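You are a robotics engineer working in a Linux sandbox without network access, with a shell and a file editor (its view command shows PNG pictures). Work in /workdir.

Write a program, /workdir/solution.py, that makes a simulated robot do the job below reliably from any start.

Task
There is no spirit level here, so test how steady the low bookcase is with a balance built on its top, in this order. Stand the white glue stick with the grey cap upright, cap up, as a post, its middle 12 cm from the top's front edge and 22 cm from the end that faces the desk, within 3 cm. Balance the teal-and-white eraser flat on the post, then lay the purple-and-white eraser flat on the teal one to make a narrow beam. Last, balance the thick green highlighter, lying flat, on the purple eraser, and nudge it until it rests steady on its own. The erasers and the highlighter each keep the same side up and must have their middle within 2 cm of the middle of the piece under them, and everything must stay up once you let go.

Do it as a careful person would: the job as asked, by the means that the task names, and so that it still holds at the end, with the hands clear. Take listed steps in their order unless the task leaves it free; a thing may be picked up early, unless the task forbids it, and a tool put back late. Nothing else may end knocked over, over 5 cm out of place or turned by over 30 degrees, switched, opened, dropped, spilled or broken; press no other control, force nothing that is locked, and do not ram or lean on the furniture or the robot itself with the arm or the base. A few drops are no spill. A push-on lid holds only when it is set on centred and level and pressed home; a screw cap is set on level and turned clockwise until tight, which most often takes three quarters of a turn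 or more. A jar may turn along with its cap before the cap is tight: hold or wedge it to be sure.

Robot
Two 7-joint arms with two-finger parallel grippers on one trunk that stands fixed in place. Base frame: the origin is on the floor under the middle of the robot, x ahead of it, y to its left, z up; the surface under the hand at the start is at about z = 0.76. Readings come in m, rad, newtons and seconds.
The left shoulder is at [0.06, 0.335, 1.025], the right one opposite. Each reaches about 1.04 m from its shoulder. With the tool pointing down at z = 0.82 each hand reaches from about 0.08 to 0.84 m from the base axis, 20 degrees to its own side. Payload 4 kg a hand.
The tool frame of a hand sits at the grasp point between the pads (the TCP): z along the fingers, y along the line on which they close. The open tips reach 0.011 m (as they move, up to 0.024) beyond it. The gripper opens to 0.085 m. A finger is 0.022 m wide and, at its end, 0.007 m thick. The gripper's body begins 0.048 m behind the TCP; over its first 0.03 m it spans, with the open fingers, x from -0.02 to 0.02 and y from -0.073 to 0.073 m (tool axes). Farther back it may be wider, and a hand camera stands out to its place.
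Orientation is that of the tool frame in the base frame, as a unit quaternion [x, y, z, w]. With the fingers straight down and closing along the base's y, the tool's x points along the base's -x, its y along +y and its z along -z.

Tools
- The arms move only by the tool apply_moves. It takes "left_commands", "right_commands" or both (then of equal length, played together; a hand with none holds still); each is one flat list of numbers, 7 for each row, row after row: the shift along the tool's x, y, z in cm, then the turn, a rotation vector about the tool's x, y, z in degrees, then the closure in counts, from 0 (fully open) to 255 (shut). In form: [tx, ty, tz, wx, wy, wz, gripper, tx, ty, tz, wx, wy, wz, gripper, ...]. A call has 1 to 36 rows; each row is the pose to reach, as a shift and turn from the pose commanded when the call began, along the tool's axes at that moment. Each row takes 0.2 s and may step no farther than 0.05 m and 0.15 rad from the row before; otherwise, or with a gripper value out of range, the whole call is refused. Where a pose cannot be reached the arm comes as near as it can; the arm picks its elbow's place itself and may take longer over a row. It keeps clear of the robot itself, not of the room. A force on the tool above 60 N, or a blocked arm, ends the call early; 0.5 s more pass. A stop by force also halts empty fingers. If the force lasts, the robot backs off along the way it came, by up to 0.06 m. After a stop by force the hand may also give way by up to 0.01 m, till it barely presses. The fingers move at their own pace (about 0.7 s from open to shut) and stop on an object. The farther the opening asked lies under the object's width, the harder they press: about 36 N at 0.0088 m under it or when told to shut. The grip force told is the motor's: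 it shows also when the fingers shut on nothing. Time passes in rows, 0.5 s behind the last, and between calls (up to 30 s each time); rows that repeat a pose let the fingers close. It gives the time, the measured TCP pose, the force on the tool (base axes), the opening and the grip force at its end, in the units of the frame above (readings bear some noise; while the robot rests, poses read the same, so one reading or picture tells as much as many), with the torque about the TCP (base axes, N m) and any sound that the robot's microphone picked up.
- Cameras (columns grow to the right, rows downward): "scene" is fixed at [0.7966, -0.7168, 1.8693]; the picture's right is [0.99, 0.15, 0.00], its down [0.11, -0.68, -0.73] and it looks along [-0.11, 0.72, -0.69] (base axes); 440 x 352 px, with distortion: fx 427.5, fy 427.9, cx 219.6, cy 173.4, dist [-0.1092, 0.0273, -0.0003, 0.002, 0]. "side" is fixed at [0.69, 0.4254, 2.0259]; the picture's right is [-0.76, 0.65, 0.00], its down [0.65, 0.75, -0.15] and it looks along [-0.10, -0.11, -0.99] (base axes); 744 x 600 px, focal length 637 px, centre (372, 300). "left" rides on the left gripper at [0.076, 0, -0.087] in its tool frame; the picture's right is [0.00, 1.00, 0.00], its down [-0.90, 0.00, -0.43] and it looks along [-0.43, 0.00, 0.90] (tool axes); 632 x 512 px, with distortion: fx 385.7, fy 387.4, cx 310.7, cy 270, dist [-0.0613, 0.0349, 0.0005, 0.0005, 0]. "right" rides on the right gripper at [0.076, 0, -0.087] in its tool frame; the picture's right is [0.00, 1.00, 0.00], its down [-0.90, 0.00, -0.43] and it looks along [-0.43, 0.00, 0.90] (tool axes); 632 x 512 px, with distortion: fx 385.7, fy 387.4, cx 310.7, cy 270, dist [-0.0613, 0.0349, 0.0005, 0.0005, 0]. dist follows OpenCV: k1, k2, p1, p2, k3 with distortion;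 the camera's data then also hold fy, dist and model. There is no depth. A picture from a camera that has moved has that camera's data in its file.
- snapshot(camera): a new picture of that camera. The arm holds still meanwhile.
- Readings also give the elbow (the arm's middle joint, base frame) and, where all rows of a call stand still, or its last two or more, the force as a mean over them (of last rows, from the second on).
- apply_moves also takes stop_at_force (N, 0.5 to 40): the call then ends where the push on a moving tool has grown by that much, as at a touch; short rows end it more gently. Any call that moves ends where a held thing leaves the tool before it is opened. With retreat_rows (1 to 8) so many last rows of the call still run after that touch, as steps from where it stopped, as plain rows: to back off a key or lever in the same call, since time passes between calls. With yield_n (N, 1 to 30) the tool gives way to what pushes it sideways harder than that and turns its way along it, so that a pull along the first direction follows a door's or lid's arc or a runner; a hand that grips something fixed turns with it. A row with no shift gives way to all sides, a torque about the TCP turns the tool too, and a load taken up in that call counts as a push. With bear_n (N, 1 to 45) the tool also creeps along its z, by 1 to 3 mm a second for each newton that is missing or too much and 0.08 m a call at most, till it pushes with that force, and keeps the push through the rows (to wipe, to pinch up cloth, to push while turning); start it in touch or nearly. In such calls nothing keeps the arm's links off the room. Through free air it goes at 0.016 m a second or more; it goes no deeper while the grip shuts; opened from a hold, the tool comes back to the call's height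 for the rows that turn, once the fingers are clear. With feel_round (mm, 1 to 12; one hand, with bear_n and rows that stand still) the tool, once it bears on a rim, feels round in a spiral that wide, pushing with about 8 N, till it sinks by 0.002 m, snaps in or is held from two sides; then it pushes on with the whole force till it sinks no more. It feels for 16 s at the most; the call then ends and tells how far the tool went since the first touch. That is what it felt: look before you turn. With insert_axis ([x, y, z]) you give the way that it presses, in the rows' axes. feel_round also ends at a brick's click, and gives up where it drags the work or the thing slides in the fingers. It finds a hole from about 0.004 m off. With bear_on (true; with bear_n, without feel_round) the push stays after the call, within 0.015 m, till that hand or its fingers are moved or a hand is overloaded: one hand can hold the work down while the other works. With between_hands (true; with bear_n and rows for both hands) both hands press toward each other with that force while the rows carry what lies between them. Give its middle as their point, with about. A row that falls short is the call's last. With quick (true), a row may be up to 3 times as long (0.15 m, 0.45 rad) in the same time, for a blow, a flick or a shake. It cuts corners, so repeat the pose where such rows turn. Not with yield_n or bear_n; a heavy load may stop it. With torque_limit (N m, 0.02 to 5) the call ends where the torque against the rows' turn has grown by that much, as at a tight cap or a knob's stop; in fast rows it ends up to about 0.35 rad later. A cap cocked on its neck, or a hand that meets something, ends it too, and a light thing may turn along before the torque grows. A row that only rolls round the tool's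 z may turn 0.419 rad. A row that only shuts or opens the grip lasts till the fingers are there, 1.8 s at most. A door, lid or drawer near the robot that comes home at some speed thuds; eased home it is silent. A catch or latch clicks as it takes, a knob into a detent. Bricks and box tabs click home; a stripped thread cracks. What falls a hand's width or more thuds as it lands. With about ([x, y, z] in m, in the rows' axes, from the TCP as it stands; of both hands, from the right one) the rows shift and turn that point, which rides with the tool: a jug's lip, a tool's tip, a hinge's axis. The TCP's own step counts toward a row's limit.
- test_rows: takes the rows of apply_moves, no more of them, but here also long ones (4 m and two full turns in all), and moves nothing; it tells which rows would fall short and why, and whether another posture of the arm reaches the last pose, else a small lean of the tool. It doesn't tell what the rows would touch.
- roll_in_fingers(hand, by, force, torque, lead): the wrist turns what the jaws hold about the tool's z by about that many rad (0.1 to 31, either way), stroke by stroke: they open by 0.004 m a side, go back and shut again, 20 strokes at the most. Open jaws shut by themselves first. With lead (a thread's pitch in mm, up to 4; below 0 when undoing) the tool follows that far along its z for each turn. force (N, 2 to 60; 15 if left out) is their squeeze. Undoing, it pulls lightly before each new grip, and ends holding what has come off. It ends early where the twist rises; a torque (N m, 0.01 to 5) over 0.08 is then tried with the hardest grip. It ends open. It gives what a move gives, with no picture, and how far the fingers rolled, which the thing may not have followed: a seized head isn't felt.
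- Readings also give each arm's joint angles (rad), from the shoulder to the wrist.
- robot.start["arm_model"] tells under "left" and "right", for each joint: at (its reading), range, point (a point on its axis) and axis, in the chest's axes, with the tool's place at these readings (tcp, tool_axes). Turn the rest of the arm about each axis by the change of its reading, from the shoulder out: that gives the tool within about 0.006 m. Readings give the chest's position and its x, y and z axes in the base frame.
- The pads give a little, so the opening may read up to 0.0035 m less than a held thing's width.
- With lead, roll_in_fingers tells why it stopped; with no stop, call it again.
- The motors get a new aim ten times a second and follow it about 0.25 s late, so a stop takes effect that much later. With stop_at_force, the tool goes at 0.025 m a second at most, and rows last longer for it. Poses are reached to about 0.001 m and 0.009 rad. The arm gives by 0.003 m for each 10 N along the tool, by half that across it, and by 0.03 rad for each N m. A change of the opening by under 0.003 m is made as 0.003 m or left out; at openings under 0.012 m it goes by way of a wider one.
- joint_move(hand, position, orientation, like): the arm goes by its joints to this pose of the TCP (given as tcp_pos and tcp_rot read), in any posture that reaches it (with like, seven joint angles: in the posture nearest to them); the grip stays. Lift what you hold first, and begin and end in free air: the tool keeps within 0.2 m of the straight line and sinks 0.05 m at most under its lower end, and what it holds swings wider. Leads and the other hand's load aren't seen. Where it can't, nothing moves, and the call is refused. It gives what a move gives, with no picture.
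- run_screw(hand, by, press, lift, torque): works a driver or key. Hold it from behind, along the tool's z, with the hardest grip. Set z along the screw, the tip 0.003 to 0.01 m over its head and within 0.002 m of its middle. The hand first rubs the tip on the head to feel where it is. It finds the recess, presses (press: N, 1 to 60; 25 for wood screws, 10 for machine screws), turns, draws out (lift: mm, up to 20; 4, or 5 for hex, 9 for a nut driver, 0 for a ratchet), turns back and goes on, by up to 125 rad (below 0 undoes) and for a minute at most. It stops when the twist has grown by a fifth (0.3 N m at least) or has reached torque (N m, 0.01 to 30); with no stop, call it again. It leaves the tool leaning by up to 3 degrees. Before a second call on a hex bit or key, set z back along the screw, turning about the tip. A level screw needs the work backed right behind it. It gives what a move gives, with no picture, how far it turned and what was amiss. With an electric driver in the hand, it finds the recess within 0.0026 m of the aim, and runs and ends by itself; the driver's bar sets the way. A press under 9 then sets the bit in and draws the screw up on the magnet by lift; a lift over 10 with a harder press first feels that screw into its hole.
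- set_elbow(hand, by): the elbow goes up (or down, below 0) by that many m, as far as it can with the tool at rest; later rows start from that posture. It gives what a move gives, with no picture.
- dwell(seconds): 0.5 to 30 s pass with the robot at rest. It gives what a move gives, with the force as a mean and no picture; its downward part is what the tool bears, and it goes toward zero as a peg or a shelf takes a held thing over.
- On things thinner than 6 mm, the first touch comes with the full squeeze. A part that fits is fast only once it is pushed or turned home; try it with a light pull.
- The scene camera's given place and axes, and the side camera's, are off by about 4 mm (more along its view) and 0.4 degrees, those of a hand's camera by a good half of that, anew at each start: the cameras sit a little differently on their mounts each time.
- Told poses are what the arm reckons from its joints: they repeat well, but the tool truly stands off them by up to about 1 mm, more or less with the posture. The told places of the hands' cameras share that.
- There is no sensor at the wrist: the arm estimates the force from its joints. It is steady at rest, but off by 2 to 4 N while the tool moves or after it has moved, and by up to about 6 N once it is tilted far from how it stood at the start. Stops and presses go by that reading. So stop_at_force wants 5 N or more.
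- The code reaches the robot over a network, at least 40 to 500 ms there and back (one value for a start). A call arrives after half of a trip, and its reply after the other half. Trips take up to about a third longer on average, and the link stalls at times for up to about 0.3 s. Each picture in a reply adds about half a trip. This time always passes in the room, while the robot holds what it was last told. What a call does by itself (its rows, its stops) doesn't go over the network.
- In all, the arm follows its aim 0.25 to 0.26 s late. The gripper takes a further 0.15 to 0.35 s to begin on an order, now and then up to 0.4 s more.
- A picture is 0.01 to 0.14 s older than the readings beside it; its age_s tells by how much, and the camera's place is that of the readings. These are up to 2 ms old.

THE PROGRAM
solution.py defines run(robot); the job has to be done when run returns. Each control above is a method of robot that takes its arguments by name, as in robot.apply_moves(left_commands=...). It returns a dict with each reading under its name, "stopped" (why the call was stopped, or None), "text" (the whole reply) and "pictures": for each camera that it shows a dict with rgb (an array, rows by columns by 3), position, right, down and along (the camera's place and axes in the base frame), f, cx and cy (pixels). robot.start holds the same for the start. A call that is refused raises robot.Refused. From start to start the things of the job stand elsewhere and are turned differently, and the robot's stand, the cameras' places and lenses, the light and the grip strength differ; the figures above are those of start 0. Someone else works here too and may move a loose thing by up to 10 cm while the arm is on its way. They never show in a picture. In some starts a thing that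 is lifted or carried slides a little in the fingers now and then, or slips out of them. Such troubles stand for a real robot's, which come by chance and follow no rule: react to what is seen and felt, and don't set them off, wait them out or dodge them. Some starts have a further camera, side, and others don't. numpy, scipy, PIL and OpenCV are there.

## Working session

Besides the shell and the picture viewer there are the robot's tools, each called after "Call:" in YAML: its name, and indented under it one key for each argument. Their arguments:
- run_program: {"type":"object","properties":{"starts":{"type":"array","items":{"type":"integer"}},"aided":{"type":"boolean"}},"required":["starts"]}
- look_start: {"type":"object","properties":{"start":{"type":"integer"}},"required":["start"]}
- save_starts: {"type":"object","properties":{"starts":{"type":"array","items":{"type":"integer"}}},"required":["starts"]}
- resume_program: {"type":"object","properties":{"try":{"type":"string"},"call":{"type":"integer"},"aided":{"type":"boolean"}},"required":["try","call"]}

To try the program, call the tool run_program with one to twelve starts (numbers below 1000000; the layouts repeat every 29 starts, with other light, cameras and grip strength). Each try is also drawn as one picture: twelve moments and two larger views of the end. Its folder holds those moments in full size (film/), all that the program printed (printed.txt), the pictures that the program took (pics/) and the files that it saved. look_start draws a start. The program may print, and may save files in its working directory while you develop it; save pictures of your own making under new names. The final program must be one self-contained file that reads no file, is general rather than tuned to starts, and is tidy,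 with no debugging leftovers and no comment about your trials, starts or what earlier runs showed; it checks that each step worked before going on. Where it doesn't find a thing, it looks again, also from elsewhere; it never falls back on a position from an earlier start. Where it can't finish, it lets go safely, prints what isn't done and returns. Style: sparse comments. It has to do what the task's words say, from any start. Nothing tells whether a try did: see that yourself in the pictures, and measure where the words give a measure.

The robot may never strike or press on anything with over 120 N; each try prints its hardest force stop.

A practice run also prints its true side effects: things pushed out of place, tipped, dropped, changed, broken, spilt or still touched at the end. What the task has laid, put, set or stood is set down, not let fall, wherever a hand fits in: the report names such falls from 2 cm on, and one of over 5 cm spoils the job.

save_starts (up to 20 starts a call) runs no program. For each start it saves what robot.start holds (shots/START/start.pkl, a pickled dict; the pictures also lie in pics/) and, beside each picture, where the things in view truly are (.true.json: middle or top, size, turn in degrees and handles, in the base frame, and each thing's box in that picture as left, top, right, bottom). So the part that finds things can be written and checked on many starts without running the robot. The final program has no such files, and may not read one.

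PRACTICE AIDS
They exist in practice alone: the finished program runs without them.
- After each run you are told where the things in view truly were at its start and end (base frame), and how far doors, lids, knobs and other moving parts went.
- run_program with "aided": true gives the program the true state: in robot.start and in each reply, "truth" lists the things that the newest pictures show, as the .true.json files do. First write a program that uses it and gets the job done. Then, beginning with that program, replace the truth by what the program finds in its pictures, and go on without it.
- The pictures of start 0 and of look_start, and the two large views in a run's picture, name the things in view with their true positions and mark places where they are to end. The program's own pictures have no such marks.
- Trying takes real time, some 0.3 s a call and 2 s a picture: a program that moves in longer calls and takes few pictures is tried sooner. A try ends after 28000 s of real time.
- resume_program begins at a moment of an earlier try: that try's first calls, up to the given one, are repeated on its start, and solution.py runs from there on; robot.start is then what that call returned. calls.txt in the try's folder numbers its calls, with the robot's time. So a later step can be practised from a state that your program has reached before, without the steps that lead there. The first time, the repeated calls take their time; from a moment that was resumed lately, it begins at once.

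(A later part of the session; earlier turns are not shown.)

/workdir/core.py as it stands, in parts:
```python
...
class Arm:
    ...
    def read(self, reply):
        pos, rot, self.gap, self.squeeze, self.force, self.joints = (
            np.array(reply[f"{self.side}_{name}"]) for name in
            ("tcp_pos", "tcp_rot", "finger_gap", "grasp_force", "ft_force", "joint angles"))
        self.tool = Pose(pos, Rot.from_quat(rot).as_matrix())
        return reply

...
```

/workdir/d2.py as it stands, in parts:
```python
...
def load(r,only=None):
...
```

Call:
run_program:
  starts: [16,17,20,24,26,29,30,31]
  aided: true

```text
start 16: the program ran to its end; ended at 367 s after 267 calls; force stops 0; side effects: none; picture: runs/017_start16/film.png
truly, at the start (base frame, m): glue stick middle [0.93, 0.258, 0.948], turned -83.0 degrees; low bookcase top top [0.838, 0.37, 0.9], turned -90.0 degrees; eraser middle [0.73, 0.38, 0.906], turned -90.0 degrees; eraser middle [0.74, 0.03, 0.906], turned 0.0 degrees; highlighter middle [0.78, 0.1, 0.908], turned 0.0 degrees; mug middle [0.53, -0.2, 0.807], turned -50.0 degrees
truly, at the end (base frame, m): glue stick middle [0.799, 0.2, 0.948], turned -95.0 degrees; low bookcase top top [0.838, 0.37, 0.9], turned -90.0 degrees; eraser middle [0.8, 0.201, 1.003], turned -55.0 degrees; eraser middle [0.8, 0.201, 1.014], turned -55.0 degrees; highlighter middle [0.799, 0.202, 1.028], turned 34.0 degrees; desk fan vanes middle [0.803, 0.58, 1.165], turned to 0.0 degrees (shut 0.0, open 180.0)
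truly, parts that move: desk fan vanes turns from 0 (shut) to 180 (open) degrees: 0 at the start, 0 to 0 on the way, 0 at the end; desk fan speed dial turns from 0 (shut) to 120 (open) degrees: 0 at the start, 0 to 0 on the way, 0 at the end; desk lamp switch slides from 0 (shut) to 2 (open) mm: -0 at the start, -0 to -0 on the way, -0 at the end
[48 82s] STAGED 16
The glue stick stands 12.2 cm from the front edge and 22.0 cm from the desk end.
The teal eraser lies 2 mm off the middle of the piece below.
The purple eraser lies 1 mm off the middle of the piece below.
The highlighter lies 0 mm off the middle of the piece below.
[267 367s] END cpu 26

start 17: the program ran to its end; ended at 352 s after 271 calls; force stops 0; side effects: none; picture: runs/017_start17/film.png
truly, at the start (base frame, m): glue stick middle [0.771, 0.353, 0.948], turned -38.0 degrees; low bookcase top top [0.838, 0.37, 0.9], turned -90.0 degrees; eraser middle [0.73, 0.38, 0.906], turned -90.0 degrees; eraser middle [0.74, 0.03, 0.906], turned 0.0 degrees; highlighter middle [0.78, 0.1, 0.908], turned 0.0 degrees; mug middle [0.53, -0.2, 0.807], turned -50.0 degrees
truly, at the end (base frame, m): glue stick middle [0.799, 0.2, 0.948], turned -146.0 degrees; low bookcase top top [0.838, 0.37, 0.9], turned -90.0 degrees; eraser middle [0.799, 0.201, 1.003], turned -56.0 degrees; eraser middle [0.798, 0.2, 1.014], turned -56.0 degrees; highlighter middle [0.799, 0.2, 1.028], turned 34.0 degrees; desk fan vanes middle [0.803, 0.58, 1.165], turned to 0.0 degrees (shut 0.0, open 180.0)
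truly, parts that move: desk fan vanes turns from 0 (shut) to 180 (open) degrees: 0 at the start, 0 to 0 on the way, 0 at the end; desk fan speed dial turns from 0 (shut) to 120 (open) degrees: 0 at the start, 0 to 0 on the way, 0 at the end; desk lamp switch slides from 0 (shut) to 2 (open) mm: -0 at the start, -0 to -0 on the way, -0 at the end
[49 85s] STAGED 17
The glue stick stands 12.2 cm from the front edge and 21.9 cm from the desk end.
The teal eraser lies 0 mm off the middle of the piece below.
The purple eraser lies 1 mm off the middle of the piece below.
The highlighter lies 1 mm off the middle of the piece below.
[271 352s] END cpu 22

start 20: the program ran to its end; ended at 270 s after 190 calls; force stops 0; side effects: glue stick tipped; picture: runs/017_start20/film.png
truly, at the start (base frame, m): glue stick middle [0.879, 0.107, 0.948], turned 38.0 degrees; low bookcase top top [0.838, 0.37, 0.9], turned -90.0 degrees; eraser middle [0.73, 0.38, 0.906], turned -90.0 degrees; eraser middle [0.74, 0.03, 0.906], turned 0.0 degrees; highlighter middle [0.78, 0.1, 0.908], turned 0.0 degrees; mug middle [0.53, -0.2, 0.807], turned -50.0 degrees; code slip middle [0.51, -0.325, 0.761], its own corners [[0.457, -0.355, 0.76], [0.556, -0.365, 0.76], [0.563, -0.296, 0.76], [0.464, -0.285, 0.76]], 100% lying open
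truly, at the end (base frame, m): glue stick middle [0.773, 0.138, 0.913], turned -87.0 degrees; low bookcase top top [0.838, 0.37, 0.9], turned -90.0 degrees; eraser middle [0.73, 0.38, 0.906], turned -90.0 degrees; eraser middle [0.74, 0.03, 0.906], turned 0.0 degrees; highlighter middle [0.78, 0.1, 0.908], turned 0.0 degrees; desk fan vanes middle [0.803, 0.58, 1.165], turned to 0.0 degrees (shut 0.0, open 180.0)
truly, parts that move: desk fan vanes turns from 0 (shut) to 180 (open) degrees: 0 at the start, 0 to 0 on the way, 0 at the end; desk fan speed dial turns from 0 (shut) to 120 (open) degrees: 0 at the start, 0 to 0 on the way, 0 at the end; desk lamp switch slides from 0 (shut) to 2 (open) mm: -0 at the start, -0 to -0 on the way, -0 at the end
[48 79s] STAGED 20
Setback: the glue stick slipped out of the fingers.
Setback: there is no room to take the glue stick.
Setback: there is no room to take the glue stick.
Setback: there is no room to take the glue stick.
Setback: there is no room to take the glue stick.
Setback: there is no room to take the glue stick.
Setback: there is no room to take the glue stick.
Setback: there is no room to take the glue stick.
Not done: the glue stick is not in its place.
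Not done: the teal eraser is not in its place.
Not done: the purple eraser is not in its place.
Not done: the highlighter is not in its place.
[190 270s] END cpu 47

start 24: the program ran to its end; ended at 1074 s after 743 calls; force stops 0; side effects: none; picture: runs/017_start24/film.png
truly, at the start (base frame, m): glue stick middle [0.912, 0.241, 0.948], turned 14.0 degrees; low bookcase top top [0.838, 0.37, 0.9], turned -90.0 degrees; eraser middle [0.73, 0.38, 0.906], turned -90.0 degrees; eraser middle [0.74, 0.03, 0.906], turned 0.0 degrees; highlighter middle [0.78, 0.1, 0.908], turned 0.0 degrees; mug middle [0.53, -0.2, 0.807], turned -50.0 degrees
truly, at the end (base frame, m): glue stick middle [0.799, 0.199, 0.948], turned -162.0 degrees; low bookcase top top [0.838, 0.37, 0.9], turned -90.0 degrees; eraser middle [0.799, 0.2, 1.003], turned -145.0 degrees; eraser middle [0.799, 0.2, 1.014], turned -145.0 degrees; highlighter middle [0.799, 0.199, 1.028], turned -56.0 degrees; desk fan vanes middle [0.803, 0.58, 1.165], turned to 0.0 degrees (shut 0.0, open 180.0)
truly, parts that move: desk fan vanes turns from 0 (shut) to 180 (open) degrees: 0 at the start, 0 to 0 on the way, 0 at the end; desk fan speed dial turns from 0 (shut) to 120 (open) degrees: 0 at the start, 0 to 0 on the way, 0 at the end; desk lamp switch slides from 0 (shut) to 2 (open) mm: -0 at the start, -0 to -0 on the way, -0 at the end
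[184 252s] STAGED 24
The glue stick stands 12.1 cm from the front edge and 21.9 cm from the desk end.
The teal eraser lies 0 mm off the middle of the piece below.
The purple eraser lies 0 mm off the middle of the piece below.
The highlighter lies 0 mm off the middle of the piece below.
[743 1074s] END cpu 57

start 26: the program ran to its end; ended at 262 s after 221 calls; force stops 0; side effects: none; picture: runs/017_start26/film.png
truly, at the start (base frame, m): glue stick middle [0.929, 0.186, 0.948], turned -103.0 degrees; low bookcase top top [0.838, 0.37, 0.9], turned -90.0 degrees; eraser middle [0.73, 0.38, 0.906], turned -90.0 degrees; eraser middle [0.74, 0.03, 0.906], turned 0.0 degrees; highlighter middle [0.78, 0.1, 0.908], turned 0.0 degrees; mug middle [0.53, -0.2, 0.807], turned -50.0 degrees
truly, at the end (base frame, m): glue stick middle [0.795, 0.2, 0.948], turned -63.0 degrees; low bookcase top top [0.838, 0.37, 0.9], turned -90.0 degrees; eraser middle [0.795, 0.201, 1.003], turned -55.0 degrees; eraser middle [0.794, 0.2, 1.014], turned -56.0 degrees; highlighter middle [0.795, 0.201, 1.028], turned 33.0 degrees; desk fan vanes middle [0.803, 0.58, 1.165], turned to 0.0 degrees (shut 0.0, open 180.0)
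truly, parts that move: desk fan vanes turns from 0 (shut) to 180 (open) degrees: 0 at the start, 0 to 0 on the way, 0 at the end; desk fan speed dial turns from 0 (shut) to 120 (open) degrees: 0 at the start, 0 to 0 on the way, 0 at the end; desk lamp switch slides from 0 (shut) to 2 (open) mm: -0 at the start, -0 to -0 on the way, -0 at the end
[124 146s] STAGED 26
The glue stick stands 11.9 cm from the front edge and 22.1 cm from the desk end.
The teal eraser lies 1 mm off the middle of the piece below.
The purple eraser lies 1 mm off the middle of the piece below.
The highlighter lies 1 mm off the middle of the piece below.
[221 262s] END cpu 17

start 29: the program ran to its end; ended at 641 s after 433 calls; force stops 0; side effects: none; picture: runs/017_start29/film.png
truly, at the start (base frame, m): glue stick middle [0.818, 0.064, 0.948], turned -11.0 degrees; low bookcase top top [0.838, 0.37, 0.9], turned -90.0 degrees; eraser middle [0.73, 0.38, 0.906], turned -90.0 degrees; eraser middle [0.74, 0.03, 0.906], turned 0.0 degrees; highlighter middle [0.78, 0.1, 0.908], turned 0.0 degrees; mug middle [0.53, -0.2, 0.807], turned -50.0 degrees; code slip middle [0.51, -0.325, 0.761], its own corners [[0.457, -0.355, 0.76], [0.556, -0.365, 0.76], [0.563, -0.295, 0.76], [0.464, -0.285, 0.76]], 100% lying open
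truly, at the end (base frame, m): glue stick middle [0.798, 0.201, 0.948], turned 82.0 degrees; low bookcase top top [0.838, 0.37, 0.9], turned -90.0 degrees; eraser middle [0.798, 0.201, 1.003], turned -55.0 degrees; eraser middle [0.798, 0.202, 1.014], turned 124.0 degrees; highlighter middle [0.797, 0.202, 1.028], turned 34.0 degrees; desk fan vanes middle [0.803, 0.58, 1.165], turned to 0.0 degrees (shut 0.0, open 180.0)
truly, parts that move: desk fan vanes turns from 0 (shut) to 180 (open) degrees: 0 at the start, 0 to 0 on the way, 0 at the end; desk fan speed dial turns from 0 (shut) to 120 (open) degrees: 0 at the start, 0 to 0 on the way, 0 at the end; desk lamp switch slides from 0 (shut) to 2 (open) mm: -0 at the start, -0 to -0 on the way, -0 at the end
[51 94s] STAGED 0
The glue stick stands 12.0 cm from the front edge and 22.0 cm from the desk end.
The teal eraser lies 0 mm off the middle of the piece below.
The purple eraser lies 1 mm off the middle of the piece below.
The highlighter lies 1 mm off the middle of the piece below.
[433 641s] END cpu 29

start 30: the program ran to its end; ended at 931 s after 707 calls; force stops 0; side effects: none; picture: runs/017_start30/film.png
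truly, at the start (base frame, m): glue stick middle [0.692, 0.308, 0.948], turned 103.0 degrees; low bookcase top top [0.838, 0.37, 0.9], turned -90.0 degrees; eraser middle [0.73, 0.38, 0.906], turned -90.0 degrees; eraser middle [0.74, 0.03, 0.906], turned 0.0 degrees; highlighter middle [0.78, 0.1, 0.908], turned 0.0 degrees; mug middle [0.53, -0.2, 0.807], turned -50.0 degrees
truly, at the end (base frame, m): glue stick middle [0.796, 0.201, 0.948], turned -84.0 degrees; low bookcase top top [0.838, 0.37, 0.9], turned -90.0 degrees; eraser middle [0.796, 0.2, 1.003], turned -56.0 degrees; eraser middle [0.795, 0.201, 1.014], turned -56.0 degrees; highlighter middle [0.795, 0.201, 1.028], turned 34.0 degrees; desk fan vanes middle [0.803, 0.58, 1.165], turned to 0.0 degrees (shut 0.0, open 180.0)
truly, parts that move: desk fan vanes turns from 0 (shut) to 180 (open) degrees: 0 at the start, 0 to 0 on the way, 0 at the end; desk fan speed dial turns from 0 (shut) to 120 (open) degrees: 0 at the start, 0 to 0 on the way, 0 at the end; desk lamp switch slides from 0 (shut) to 2 (open) mm: -0 at the start, -0 to -0 on the way, -0 at the end
[145 195s] STAGED 1
Setback: the glue stick slipped out of the fingers.
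Setback: the teal eraser slipped out of the fingers.
Setback: the teal eraser slipped out of the fingers.
Setback: the teal eraser slipped out of the fingers.
Setback: the highlighter slipped out of the fingers.
The glue stick stands 11.9 cm from the front edge and 22.1 cm from the desk end.
The teal eraser lies 1 mm off the middle of the piece below.
The purple eraser lies 1 mm off the middle of the piece below.
The highlighter lies 1 mm off the middle of the piece below.
[707 931s] END cpu 59

start 31: the program ran to its end; ended at 496 s after 402 calls; force stops 0; side effects: none; picture: runs/017_start31/film.png
truly, at the start (base frame, m): glue stick middle [0.693, 0.443, 0.948], turned -101.0 degrees; low bookcase top top [0.838, 0.37, 0.9], turned -90.0 degrees; eraser middle [0.73, 0.38, 0.906], turned -90.0 degrees; eraser middle [0.74, 0.03, 0.906], turned 0.0 degrees; highlighter middle [0.78, 0.1, 0.908], turned 0.0 degrees; mug middle [0.53, -0.2, 0.807], turned -50.0 degrees
truly, at the end (base frame, m): glue stick middle [0.799, 0.199, 0.948], turned 111.0 degrees; low bookcase top top [0.838, 0.37, 0.9], turned -90.0 degrees; eraser middle [0.799, 0.199, 1.003], turned 124.0 degrees; eraser middle [0.799, 0.199, 1.014], turned -55.0 degrees; highlighter middle [0.799, 0.199, 1.028], turned 34.0 degrees; desk fan vanes middle [0.803, 0.58, 1.165], turned to 0.0 degrees (shut 0.0, open 180.0)
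truly, parts that move: desk fan vanes turns from 0 (shut) to 180 (open) degrees: 0 at the start, 0 to 0 on the way, 0 at the end; desk fan speed dial turns from 0 (shut) to 120 (open) degrees: 0 at the start, 0 to 0 on the way, 0 at the end; desk lamp switch slides from 0 (shut) to 2 (open) mm: -0 at the start, -0 to -0 on the way, -0 at the end
[109 142s] STAGED 2
Setback: the teal eraser slipped out of the fingers.
Setback: the teal eraser slipped out of the fingers.
The glue stick stands 12.0 cm from the front edge and 21.9 cm from the desk end.
The teal eraser lies 1 mm off the middle of the piece below.
The purple eraser lies 1 mm off the middle of the piece below.
The highlighter lies 1 mm off the middle of the piece below.
[402 496s] END cpu 37
```

```bash
cd /workdir; cat > fin.py <<'E'
import pickle,sys,glob,re
for r in sorted(glob.glob('runs/%s_*'%sys.argv[1])):
    L=pickle.load(open(r+'/log2.pkl','rb')); T=L[-1]['T']; txt=open(r+'/dbg.txt').read()
    print(r[5:],{k:t.get('tilt') for k,t in T.items()},'grips',txt.count(' GRIP '),'short',txt.count('SHORT')-txt.count('held thing'),'unfold',txt.count('UNFOLD')-1,'force',len(re.findall('STOP.*force',txt)))
E
python fin.py 017; sed -n '/STAGED/,$p' runs/017_start20/dbg.txt | grep -v -e TOUCH -e HELD | sed 's/ teal(.*hl(/ hl(/' | cut -c1-210 | grep -v LOOSE | head -24;  sed -n '/STAGED/,$p' runs/017_start20/dbg.txt | grep LOOSE | tail -1
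```

```text
017_start16 {'teal': 0, 'purple': 0, 'glue': 0, 'hl': 0} grips 6 short 0 unfold 1 force 0
017_start17 {'teal': 0, 'purple': 0, 'glue': 0, 'hl': 0} grips 6 short 0 unfold 1 force 0
017_start20 {'teal': 0, 'purple': 0, 'glue': 90, 'hl': 0} grips 4 short 0 unfold 0 force 0
017_start24 {'teal': 0, 'purple': 0, 'glue': 0, 'hl': 0} grips 16 short 0 unfold 4 force 0
017_start26 {'teal': 0, 'purple': 0, 'glue': 0, 'hl': 0} grips 5 short 1 unfold 1 force 0
017_start29 {'teal': 0, 'purple': 0, 'glue': 0, 'hl': 0} grips 5 short 0 unfold 1 force 0
017_start30 {'teal': 0, 'purple': 0, 'glue': 0, 'hl': 0} grips 19 short 0 unfold 1 force 0
017_start31 {'teal': 0, 'purple': 0, 'glue': 0, 'hl': 0} grips 10 short 0 unfold 0 force 0
[48 79s] STAGED 20
[52 83s] REVIEW 0
[52 83s] STATE ('teal', [0.73, 0.38, 0.906], -90.0, 0) ('purple', [0.74, 0.03, 0.906], 0.0, 0) ('glue', [0.831, 0.157, 0.913], 40.0, 90) ('hl', [0.78, 0.1, 0.908], 0.0, 0)
[52 83s] GRASP glue stick True None None None cpu 1.0
[52 83s] GRASP glue stick False (0.824 0.164 0.927 az -50 tilt 40) 0 55 cpu 2.9
[66 101s] TOP 0.899 0.901
[68 104s] GRIP glue(0.831 0.157 0.914 yaw -49 up 90) err [-0.5  0.3  1.6] sup 0.95 gap 24.8 J [-0.3  1.1 -0.8  1.   0.3  0.8  0.7]
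[68 104s] WAY glue(0.736 0.222 0.914 yaw 60 up 90) (0.825 0.164 0.950 az -50 tilt 40) (0.778 0.189 0.950 az 5 tilt 40) (0.731 0.214 0.950 az 60 tilt 40) (0.731 0.214 0.950 az 60 tilt 40) cpu 0.1
[92 129s] LETGO glue(0.736 0.222 0.914 yaw 60 up 90) J [ 0.8  0.7  0.6  1.   0.3  1.4 -1.4]
[96 135s] REVIEW 0
[96 135s] GRASP glue stick True (0.736 0.228 0.930 az -78 tilt 33) 42 85 cpu 1.7
[99 143s] MOVED glue [0.737, 0.223, 0.912] [0.811, 0.217, 0.913] -117.0 90 tcp [0.6767 0.2381 1.0911]
[100 143s] MOVED glue [0.811, 0.217, 0.913] [0.819, 0.219, 0.913] -117.0 90 tcp [0.7372 0.229  0.9658]
[100 143s] GRASP glue stick True None None None cpu 1.4
[100 143s] GRASP glue stick False (0.829 0.212 0.929 az -27 tilt 40) 0 55 cpu 4.1
[101 149s] MOVED glue [0.819, 0.219, 0.913] [0.826, 0.221, 0.913] -117.0 90 tcp [0.7372 0.229  0.9658]
[104 154s] GRASP glue stick False (0.834 0.216 0.929 az -27 tilt 40) 0 55 cpu 4.3
[113 170s] GRIP glue(0.839 0.215 0.913 yaw -27 up 90) err [13.  -6.4  1.4] sup 0.58 gap 24.8 J [-0.1  0.9 -0.3  1.2 -0.   0.5  0.5]
[113 170s] WAY glue(0.736 0.222 0.914 yaw 60 up 90) (0.835 0.217 0.951 az -27 tilt 40) (0.784 0.217 0.951 az 17 tilt 40) (0.734 0.218 0.951 az 60 tilt 40) (0.734 0.218 0.951 az 60 tilt 40) cpu 0.1
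[136 193s] LETGO glue(0.736 0.223 0.914 yaw 60 up 90) J [ 0.9  0.8  1.   1.  -0.   1.4 -1.2]
[140 198s] REVIEW 0
[140 198s] GRASP glue stick True (0.738 0.234 0.930 az -78 tilt 33) 42 85 cpu 1.7
[148 212s] MOVED glue [0.729, 0.211, 0.912] [0.745, 0.205, 0.912] 9.0 90 tcp [0.7398 0.234  0.9299]
[149 212s] GRIP glue(0.742 0.224 0.914 yaw 102 up 90) err [-2.9 19.5  1.6] sup 0.61 gap 25.7 J [-0.2  1.  -0.3  0.9 -0.3  1.2  1.5]
[189 267s] LOOSE glue(0.772 0.138 0.914 yaw -177 up 90)[-0.8  0.3  0.6] teal(0.728 0.379 0.907 yaw -90 up 0)[-1.7 -1.1  0.8] purple(0.741 0.029 0.907 yaw 0 up 0)[ 1.  -1.   0.8] hl(0.780 0.100 0.909 yaw 0 up 0)[-0.2  0.4  1.5] cpu 0.0
```

```bash
cd /workdir && ls && wc -l core.py dbg.py exp.py && sed -n 1,420p core.py
```

```text
calib.pkl
core.py
core_v1.py
d2.py
dbg.py
ed.py
exp.py
fin.py
mk.sh
mkviews.py
mont.py
o1.txt
o2.txt
old
p1.py
p2.py
p3.py
p4.py
pads.pkl
pics
runs
sc.pkl
shots
solution.py
start0
surveys.pkl
t25.pkl
t30.py
t31.py
t32.py
t33.py
v
 1522 core.py
   95 dbg.py
   58 exp.py
 1675 total
"""Builds the balance on the low bookcase with the left arm, guided by its hand camera."""
import copy
import heapq
import itertools

import cv2
import numpy as np
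from scipy import ndimage, optimize
from scipy.spatial.transform import Rotation as Rot

rad = np.radians
norm = np.linalg.norm
UP = np.array([0.0, 0.0, 1.0])
FROM_FRONT, FROM_END = 0.12, 0.22
SHOULDER = np.array([0.06, 0.335, 1.025])
UPPER_ARM, FOREARM, HAND, REACH = 0.4208, 0.3143, 0.31, 0.72
FULL_GAP, SQUEEZE = 0.0853, 0.005
TRAVEL_HEIGHT, CARRY_HEIGHT, TIP_HEIGHT = 0.19, 0.02, 0.0025
OTHER, WOOD, DESK, DARK, PALE, TEAL, PURPLE, GREEN = range(8)


class Trouble(Exception):
    """A step did not work out; it may be tried again."""


# Geometry

def heading(angle):
    return np.array([np.cos(angle), np.sin(angle), 0.0])


def bearing(vector):
    return np.arctan2(vector[1], vector[0])


def wrapped(angle):
    return (angle + np.pi) % (2 * np.pi) - np.pi


def turn(vector):
    return Rot.from_rotvec(vector).as_matrix()


def aligning(first, second):
    """The shortest turn from one direction to another."""
    axis = np.cross(first, second)
    return turn(axis / (norm(axis) + 1e-12) * np.arctan2(norm(axis), first @ second))


def apart(first, second):
    """The level distance between points."""
    return norm((first - second)[..., :2], axis=-1)


def lattice(origin, first, second, counts):
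    i, j = np.meshgrid(np.arange(counts[0]), np.arange(counts[1]), indexing="ij")
    return origin + i[..., None] * first + j[..., None] * second


class Pose:
    def __init__(self, pos, rot):
        self.pos, self.rot = np.array(pos, float), np.array(rot, float)

    def __call__(self, points):
        return self.pos + np.asarray(points) @ self.rot.T

    def __mul__(self, other):
        return Pose(self(other.pos), self.rot @ other.rot)

    def inverse(self):
        return Pose(-self.pos @ self.rot, self.rot.T)

    def shifted(self, by):
        return Pose(self.pos + by, self.rot)

    def at_height(self, z):
        return Pose([*self.pos[:2], z], self.rot)

    def turned(self, vector, about):
        return Pose(about + turn(vector) @ (self.pos - about), turn(vector) @ self.rot)

    def rolled(self, angle):
        return Pose(self.pos, self.rot @ turn([angle, 0, 0]))

    def turn_to(self, other):
        return Rot.from_matrix(other.rot @ self.rot.T).as_rotvec()

    def is_near(self, other, distance, angle):
        return norm(other.pos - self.pos) < distance and norm(self.turn_to(other)) < angle

    def way_to(self, other, step, swing):
        """Evenly spaced poses on the straight way to the other pose."""
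        shift, spin = other.pos - self.pos, self.turn_to(other)
        count = int(np.ceil(max(norm(shift) / step, norm(spin) / swing, 1)))
        return [Pose(self.pos + shift * k / count, turn(spin * k / count) @ self.rot) for k in range(1, count + 1)]


def tool_axes(azimuth, tilt, roll=0.0):
    """Fingers leaning from straight down towards the azimuth; without roll the jaws are level, the camera on top."""
    z = np.sin(tilt) * heading(azimuth) - np.cos(tilt) * UP
    x = np.cos(tilt) * heading(azimuth) + np.sin(tilt) * UP
    axes = np.column_stack([x, heading(azimuth - np.pi / 2), z])
    return axes @ turn(roll * UP) if roll else axes


def tool_angles(rot):
    azimuth, tilt = bearing(rot[:, 2]), np.arccos(np.clip(-rot[2, 2], -1, 1))
    return np.array([azimuth, tilt, bearing(rot[:, 0] @ tool_axes(azimuth, tilt))])


def outward_at(point):
    return bearing(point - SHOULDER)


def fingertip(gap):
    """How far the tips reach beyond the TCP at this opening."""
    return np.sqrt(0.05716**2 - (gap / 2 - 0.0049) ** 2) - 0.03203


def lowest_edge(gap):
    """Midway between the corners of the pads that hang lowest on a leaning hand, in the tool frame."""
    return np.array([-0.011, 0, fingertip(gap)])


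def hand_boxes(gap):
    """Pads, fingers, links, wrist, connector and camera: least and most x, |y| and z in the tool frame."""
    g, tip = gap / 2, fingertip(gap)
    return np.array([[(-0.011, g, tip - 0.038), (0.011, g + 0.008, tip)],
                     [(-0.012, g, tip - 0.04), (0.012, g + 0.02, tip - 0.012)],
                     [(-0.02, 0, -0.08), (0.02, max(g + 0.034, 0.06), tip - 0.038)],
                     [(-0.045, 0, -0.33), (0.045, 0.045, -0.07)],
                     [(-0.062, 0, -0.15), (0, 0.025, -0.09)],
                     [(0.04, 0, -0.15), (0.108, 0.03, -0.075)]])


def hand_corners(tool, gap):
    """The eight corners of each of the hand's boxes."""
    boxes = hand_boxes(gap)
    boxes[:, 0, 1] = -boxes[:, 1, 1]
    return tool(boxes[:, list(itertools.product((0, 1), repeat=3)), range(3)])


def box_distance(points, low, high):
    return norm(np.maximum(np.maximum(low - points, points - high), 0), axis=-1)


def arm_strain(tool):
    """A cost for bringing the elbow-up arm near full stretch, a straight wrist or the end of a roll joint."""
    line = tool([0, 0, -HAND]) - SHOULDER
    reach = norm(line)
    if not 0.25 < reach < REACH:
        return np.inf
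    slope = np.arcsin(line[2] / reach) - np.arccos((reach**2 + FOREARM**2 - UPPER_ARM**2) / (2 * reach * FOREARM))
    wrist = tool_axes(bearing(line), np.pi / 2 + slope).T @ tool.rot
    bend, roll = np.arccos(min(wrist[2, 2], 1)), max(abs(bearing(wrist[2])), abs(bearing(-wrist[:, 2])))
    if bend < 0.12 or roll > 2.6:
        return np.inf
    return 10 * max(0, reach - 0.67) + 3 * max(0, 0.35 - bend) + max(0, roll - 2)


def ranked(options, extra):
    """Yields (cost, option) pairs from the cheapest on; the `extra` cost is worked out only where it matters."""
    heap = [(cost, n, False, option) for n, (cost, option) in enumerate(options)]
    heapq.heapify(heap)
    while heap:
        cost, n, complete, option = heapq.heappop(heap)
        if complete:
            yield cost, option
        elif (total := cost + extra(option)) < np.inf:
            heapq.heappush(heap, (total, n, True, option))


def cheapest(options, extra):
    return next(ranked(options, extra), (np.inf, None))


# Pictures

def chroma(rgb):
    log = np.log(rgb + 6)
    return log[..., 0] - log[..., 1], log[..., 2] - log[..., 1]


def across(tangents, outward):
    normals = np.c_[-tangents[:, 1], tangents[:, 0]]
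    normals /= norm(normals, axis=1)[:, None] + 1e-12
    return normals * np.sign((normals * outward).sum(1))[:, None]


class View:
    """A picture of the hand camera, with the tool's pose and opening at that moment."""

    def __init__(self, picture, tool, gap):
        self.tool, self.gap = tool, gap
        self.rgb = np.asarray(picture["rgb"], np.float32)
        self.focal = np.array([picture["f"], picture.get("fy", picture["f"])])
        self.middle = np.array([picture["cx"], picture["cy"]])
        self.dist = np.array(picture.get("dist", np.zeros(5)), float)
        axes = np.column_stack([picture[k] for k in ("right", "down", "along")])
        self.told = self.camera = Pose(picture["position"], Rot.from_matrix(axes).as_matrix())

    def mask_fingers(self):
        self.open = np.ones(self.rgb.shape[:2], np.uint8)
        g, tip = self.gap / 2, fingertip(self.gap)
        pad = [(0.0117, g - 0.0005, tip + 0.001), (0.0117, g + 0.009, tip + 0.001), (0.012, g + 0.015, tip - 0.012),
               (0.0117, g - 0.0005, tip - 0.039), (0.013, g + 0.021, tip - 0.039)]
        links = [(0.016, g + 0.001, tip - 0.038), (0.016, g + 0.034, tip - 0.036),
                 (0.021, g + 0.001, tip - 0.044), (0.021, 0.005, -0.07), (0.021, 0.075, -0.06)]
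        for part, side in itertools.product((pad, links), (1, -1)):
            self.mask(self.tool([(s * x, side * y, z) for x, y, z in part for s in (1, -1)]))

    def mask(self, corners):
        pixels = np.round(np.clip(self.project(corners), -3000, 3000)).astype(np.int32)
        cv2.fillConvexPoly(self.open, cv2.convexHull(pixels), 0)

    def without(self, bodies):
        view = copy.copy(self)
        view.open = self.open.copy()
        for corners in bodies:
            view.mask(corners)
        return view

    def classify(self, wood):
        """Colour classes, taken relative to the top's wood so that the colour cast drops out."""
        smooth = cv2.GaussianBlur(self.rgb, (0, 0), 0.7)
        u, v = chroma(smooth)
        u, v = u - wood[0], v - wood[1]
        light, paleness = smooth.max(-1), v - u
        brown = np.float32((paleness > -0.25) & (paleness < 0.39))
        sheen = cv2.blur(paleness * brown, (71, 71)) / (cv2.blur(brown, (71, 71)) + 1e-3)
        level = np.median(light[brown > 0]) if brown.sum() > 2000 else 140
        self.label = np.select(
            [(u < -0.75) & (v > 0.17), (u < -0.55) & (v <= 0.17), (v > 0.6) & (u > -0.35), light < 0.4 * level,
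             paleness > np.clip(sheen + 0.2, 0.24, 0.39), (v < -0.3) & (light > level), brown > 0],
            [TEAL, GREEN, PURPLE, DARK, PALE, DESK, WOOD], OTHER).astype(np.uint8)

    def project(self, points):
        p = (points - self.camera.pos) @ self.camera.rot
        depth = np.maximum(p[..., 2], 1e-3)
        x, y = p[..., 0] / depth, p[..., 1] / depth
        k1, k2, p1, p2 = self.dist[:4]
        r2 = np.minimum(x * x + y * y, 1.5)
        k = 1 + k1 * r2 + k2 * r2 * r2
        u = x * k + 2 * p1 * x * y + p2 * (r2 + 2 * x * x)
        v = y * k + p1 * (r2 + 2 * y * y) + 2 * p2 * x * y
        return np.stack([u, v], -1) * self.focal + self.middle

    def on_plane(self, pixels, z):
        flat = (np.asarray(pixels, float).reshape(-1, 1, 2) - self.middle) / self.focal
        flat = cv2.undistortPoints(flat, np.eye(3), self.dist).reshape(-1, 2)
        rays = np.c_[flat, np.ones(len(flat))] @ self.camera.rot.T
        return self.camera.pos + rays * ((z - self.camera.pos[2]) / np.minimum(rays[:, 2], -1e-3))[:, None]

    @staticmethod
    def sample(image, pixels):
        where = np.clip(pixels, -9, 9999).astype(np.float32)
        mode = cv2.INTER_NEAREST if image.dtype == np.uint8 else cv2.INTER_LINEAR
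        values = cv2.remap(image, where.reshape(-1, where.shape[-2], 2), None, mode)
        return values.reshape(where.shape[:-1] + image.shape[2:])

    def shows(self, pixels):
        return self.sample(self.open, pixels) > 0

    def edges(self, pixels, normals, reach, inside=None):
        """The offset of the best colour step along each normal, with the class `inside` behind it if given."""
        steps = np.arange(-reach - 3, reach + 3.1, 0.5)
        lines = pixels[:, None] + steps[None, :, None] * normals[:, None]
        slope = norm(ndimage.gaussian_filter1d(self.sample(self.rgb, lines), 1.3, axis=1, order=1), axis=2)
        before, here, after = slope[:, 4:-6], slope[:, 5:-5], slope[:, 6:-4]
        merit = here * ((here >= before) & (here >= after) & (here > 2))
        if inside is not None:
            seen, same = self.shows(lines), self.sample(self.label, lines) == inside[:, None]
            pale_on_pale = 0.1 * (inside == PALE)[:, None] * (here > 5)
            merit *= (seen[:, :-10] & seen[:, 9:-1] & same[:, :-10]) * np.where(same[:, 10:], pale_on_pale, 1)
        best = np.arange(len(pixels)), merit.argmax(1)
        bend = np.maximum(2 * here[best] - before[best] - after[best], 1e-6)
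        found = merit[best] > 0
        return np.where(found, steps[5:-5][best[1]] + 0.25 * (after[best] - before[best]) / bend, 0), found


class Camera:
    """What holds for all pictures: the camera's seat on the hand, its true mounting and the wood's colour."""

    def __init__(self, views):
        seats = [view.tool.inverse() * view.told for view in views]
        self.seat = Pose(np.mean([s.pos for s in seats], axis=0), Rot.from_matrix([s.rot for s in seats]).mean().as_matrix())
        u, v = chroma(np.array([cv2.blur(view.rgb, (3, 3))[::4, ::4] for view in views]))
        brown = (u > 0.15) & (u < 0.55) & (v > -0.75) & (v < -0.3)
        if brown.mean() < 0.02:
            raise Trouble("the bookcase is not in view")
        self.wood = np.median(u[brown]), np.median(v[brown])
        self.mount = self.mount_from_pads(views)

    def prepare(self, view):
        view.tool, view.camera = view.told * self.seat.inverse(), view.told * self.mount
        view.mask_fingers()
        view.classify(self.wood)
        return view

    def mount_from_pads(self, views):
        """Corrects the told camera pose by where the light upper faces of the finger pads show."""
        view = copy.copy(views[0])
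        view.rgb, view.camera = np.median([v.rgb for v in views], axis=0), self.seat
        inner, outer = view.gap / 2 + 0.0013, view.gap / 2 + 0.00635
        back, front = fingertip(view.gap) - 0.0378, fingertip(view.gap) - 0.00385
        borders = []
        for s in (1, -1):
            for z in np.linspace(back, front, 14)[1:-1]:
                borders += [(0.011, s * inner, z, 0, -s, 0), (0.011, s * outer, z, 0, s, 0)]
            for y in np.linspace(inner, outer, 9)[2:-2]:
                borders += [(0.011, s * y, back, 0, 0, -1), (0.011, s * y, front, 0, 0, 1)]
        points, outward = np.hsplit(np.array(borders), 2)
        shifts = np.stack(np.meshgrid(*[np.arange(-0.009, 0.0091, 0.0006)] * 3), -1).reshape(-1, 1, 3)
        light = np.log(view.rgb.sum(-1) + 20)
        within, without = (view.sample(light, view.project((points + s * outward)[outward[:, 2] <= 0] - shifts))
                           for s in (-0.0007, 0.0007))
        contrast = np.clip(within - without, -0.4, 0.4).mean(1)
        x = np.r_[shifts[contrast.argmax(), 0] @ self.seat.rot, 0, 0, 0]

        def seen(x, points):
            view.camera = self.seat * Pose(x[:3], turn(x[3:]))
            return view.project(points)

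        def misfit(x):
            errors = ((seen(x, points) - pixels) * normals).sum(1) - offsets
            return np.r_[errors[found] / 0.25, x[:3] / 0.0025, x[3:] / 0.004]

        for reach in (3, 2, 2):
            pixels = seen(x, points)
            normals = across(seen(x, points + 1e-4 * np.cross(outward, [1, 0, 0])) - pixels,
                             seen(x, points + 1e-4 * outward) - pixels)
            offsets, found = view.edges(pixels, normals, reach)
            x = optimize.least_squares(misfit, x, loss="soft_l1", x_scale=0.002).x
        return Pose(x[:3], turn(x[3:]))


# The bookcase

def grain_match(views, points):
    """How well the wood grain of the views agrees when they are laid onto these points."""
    maps = []
    for view in views:
        pixels = view.project(points)
        valid = cv2.erode(np.float32(view.shows(pixels) & (view.sample(view.label, pixels) == WOOD)), np.ones((3, 3)))
        light = np.log(view.sample(view.rgb, pixels).sum(-1) + 20) * valid
        fine, coarse = (cv2.GaussianBlur(light, (0, 0), s) / (cv2.GaussianBlur(valid, (0, 0), s) + 1e-6) for s in (0.7, 3))
        grain = (fine - coarse) * valid
        maps.append(grain / np.sqrt(cv2.blur(grain * grain, (11, 11)) + 2e-5))
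    return sum(a * b for a, b in itertools.combinations(maps, 2))


def best_span(places, scores):
    """The stretch of a line over which the scores add up to most: that sum and the two ends."""
    sums, bins = np.histogram(places, 1000, (-1.5, 1.5), weights=scores)
    total = np.r_[0, np.cumsum(sums)]
    last = (total - np.minimum.accumulate(total)).argmax()
    first = last - total[last::-1].argmin()
    return total[last] - total[first], bins[first], bins[last]


def labels_at(views, points):
    """Each view's class at these points, and whether it sees them at all."""
    pixels = [view.project(points) for view in views]
    seen = np.array([view.shows(p) for view, p in zip(views, pixels)])
    return np.array([view.sample(view.label, p) for view, p in zip(views, pixels)]) * seen, seen


def dark_at(views, points):
    labels, seen = labels_at(views, points)
    return ((labels == DARK) | ~seen).all(0) & (seen.sum(0) > 1)


class Top:
    """The bookcase's top, measured from its front corner by the desk, and what is fixed on and behind it."""

    def __init__(self, views):
        self.find_height(views)
        cell = 0.002
        points = lattice(np.array([0.25, -0.8, self.z]), [cell, 0, 0], [0, cell, 0], (500, 900))
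        labels, _ = labels_at(views, points)
        wood = (labels == WOOD).sum(0)
        match = np.clip(grain_match(views, points) / np.maximum(wood * (wood - 1) / 2, 1), -1, 1)
        desk = points[(labels == DESK).any(0)]
        if (wood > 1).sum() * cell**2 < 0.05 or len(desk) * cell**2 < 0.005:
            raise Trouble("the bookcase's top or the desk is not in view")
        typical = np.percentile(cv2.blur(match, (15, 15))[wood > 1], 85)
        self.find_outline(views, points[wood > 1], match[wood > 1] - 0.3 * typical, desk)
        if self.depth < 1.5 * FROM_FRONT or self.length < 1.5 * FROM_END:
            raise Trouble("the outline of the bookcase's top is not clear")
        self.fixtures = np.vstack([*self.fan_and_cords(views, points), self.plugs(views)])

    def find_height(self, views):
        """Sweeps a level plane through the views; the grain agrees where it meets the top."""
        wood = [np.argwhere(view.label * view.open == WOOD)[::50, ::-1] for view in views]
        spots = [view.on_plane(pixels, view.camera.pos[2] - 0.4) for view, pixels in zip(views, wood) if len(pixels)]
        low, high = np.percentile(np.vstack(spots)[:, :2], (3, 97), axis=0)
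        heights = np.arange(0.6, min(view.tool.pos[2] for view in views) - 0.08, 0.004)
        for cell in (0.003, 0.0012):
            counts = np.clip((high - low) / cell, 20, 700).astype(int)
            self.z = max(heights, key=lambda z: grain_match(
                views, lattice(np.r_[low, z], [cell, 0, 0], [0, cell, 0], counts)).sum())
            heights = self.z + np.arange(-0.004, 0.0041, 0.0005)

    def find_outline(self, views, spots, scores, desk):
        """Takes the rectangle of wooden spots with the best total score, and then its edges from the colours."""
        def edge(outward, onward, rough):
            """Strength and place of the best colour step that all views share near a rough bound."""
            first, last = np.percentile(spots @ onward, (2, 98))
            start = self.z * UP + (rough - 0.04) * outward + first * onward
            points = lattice(start, 0.001 * outward, 0.004 * onward, (81, int((last - first) / 0.004) + 1))
            strength = 0
            for view in views:
                pixels = view.project(points)
                colour, seen = np.log(view.sample(view.rgb, pixels) + 20), view.shows(pixels)
                step = norm(ndimage.gaussian_filter1d(colour, 1.5, axis=0, order=1), axis=2)[4:-4]
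                on_wood = view.sample(view.label, pixels)[:-8] == WOOD
                strength += (np.tanh(step / 0.1) * (seen[:-8] & seen[8:] & on_wood)).sum(1)
            return strength.max(), rough - 0.036 + 0.001 * strength.argmax()

        rough = max(rad(np.arange(-40, 40.1)), key=lambda a: best_span(spots @ heading(a), scores)[0])
```

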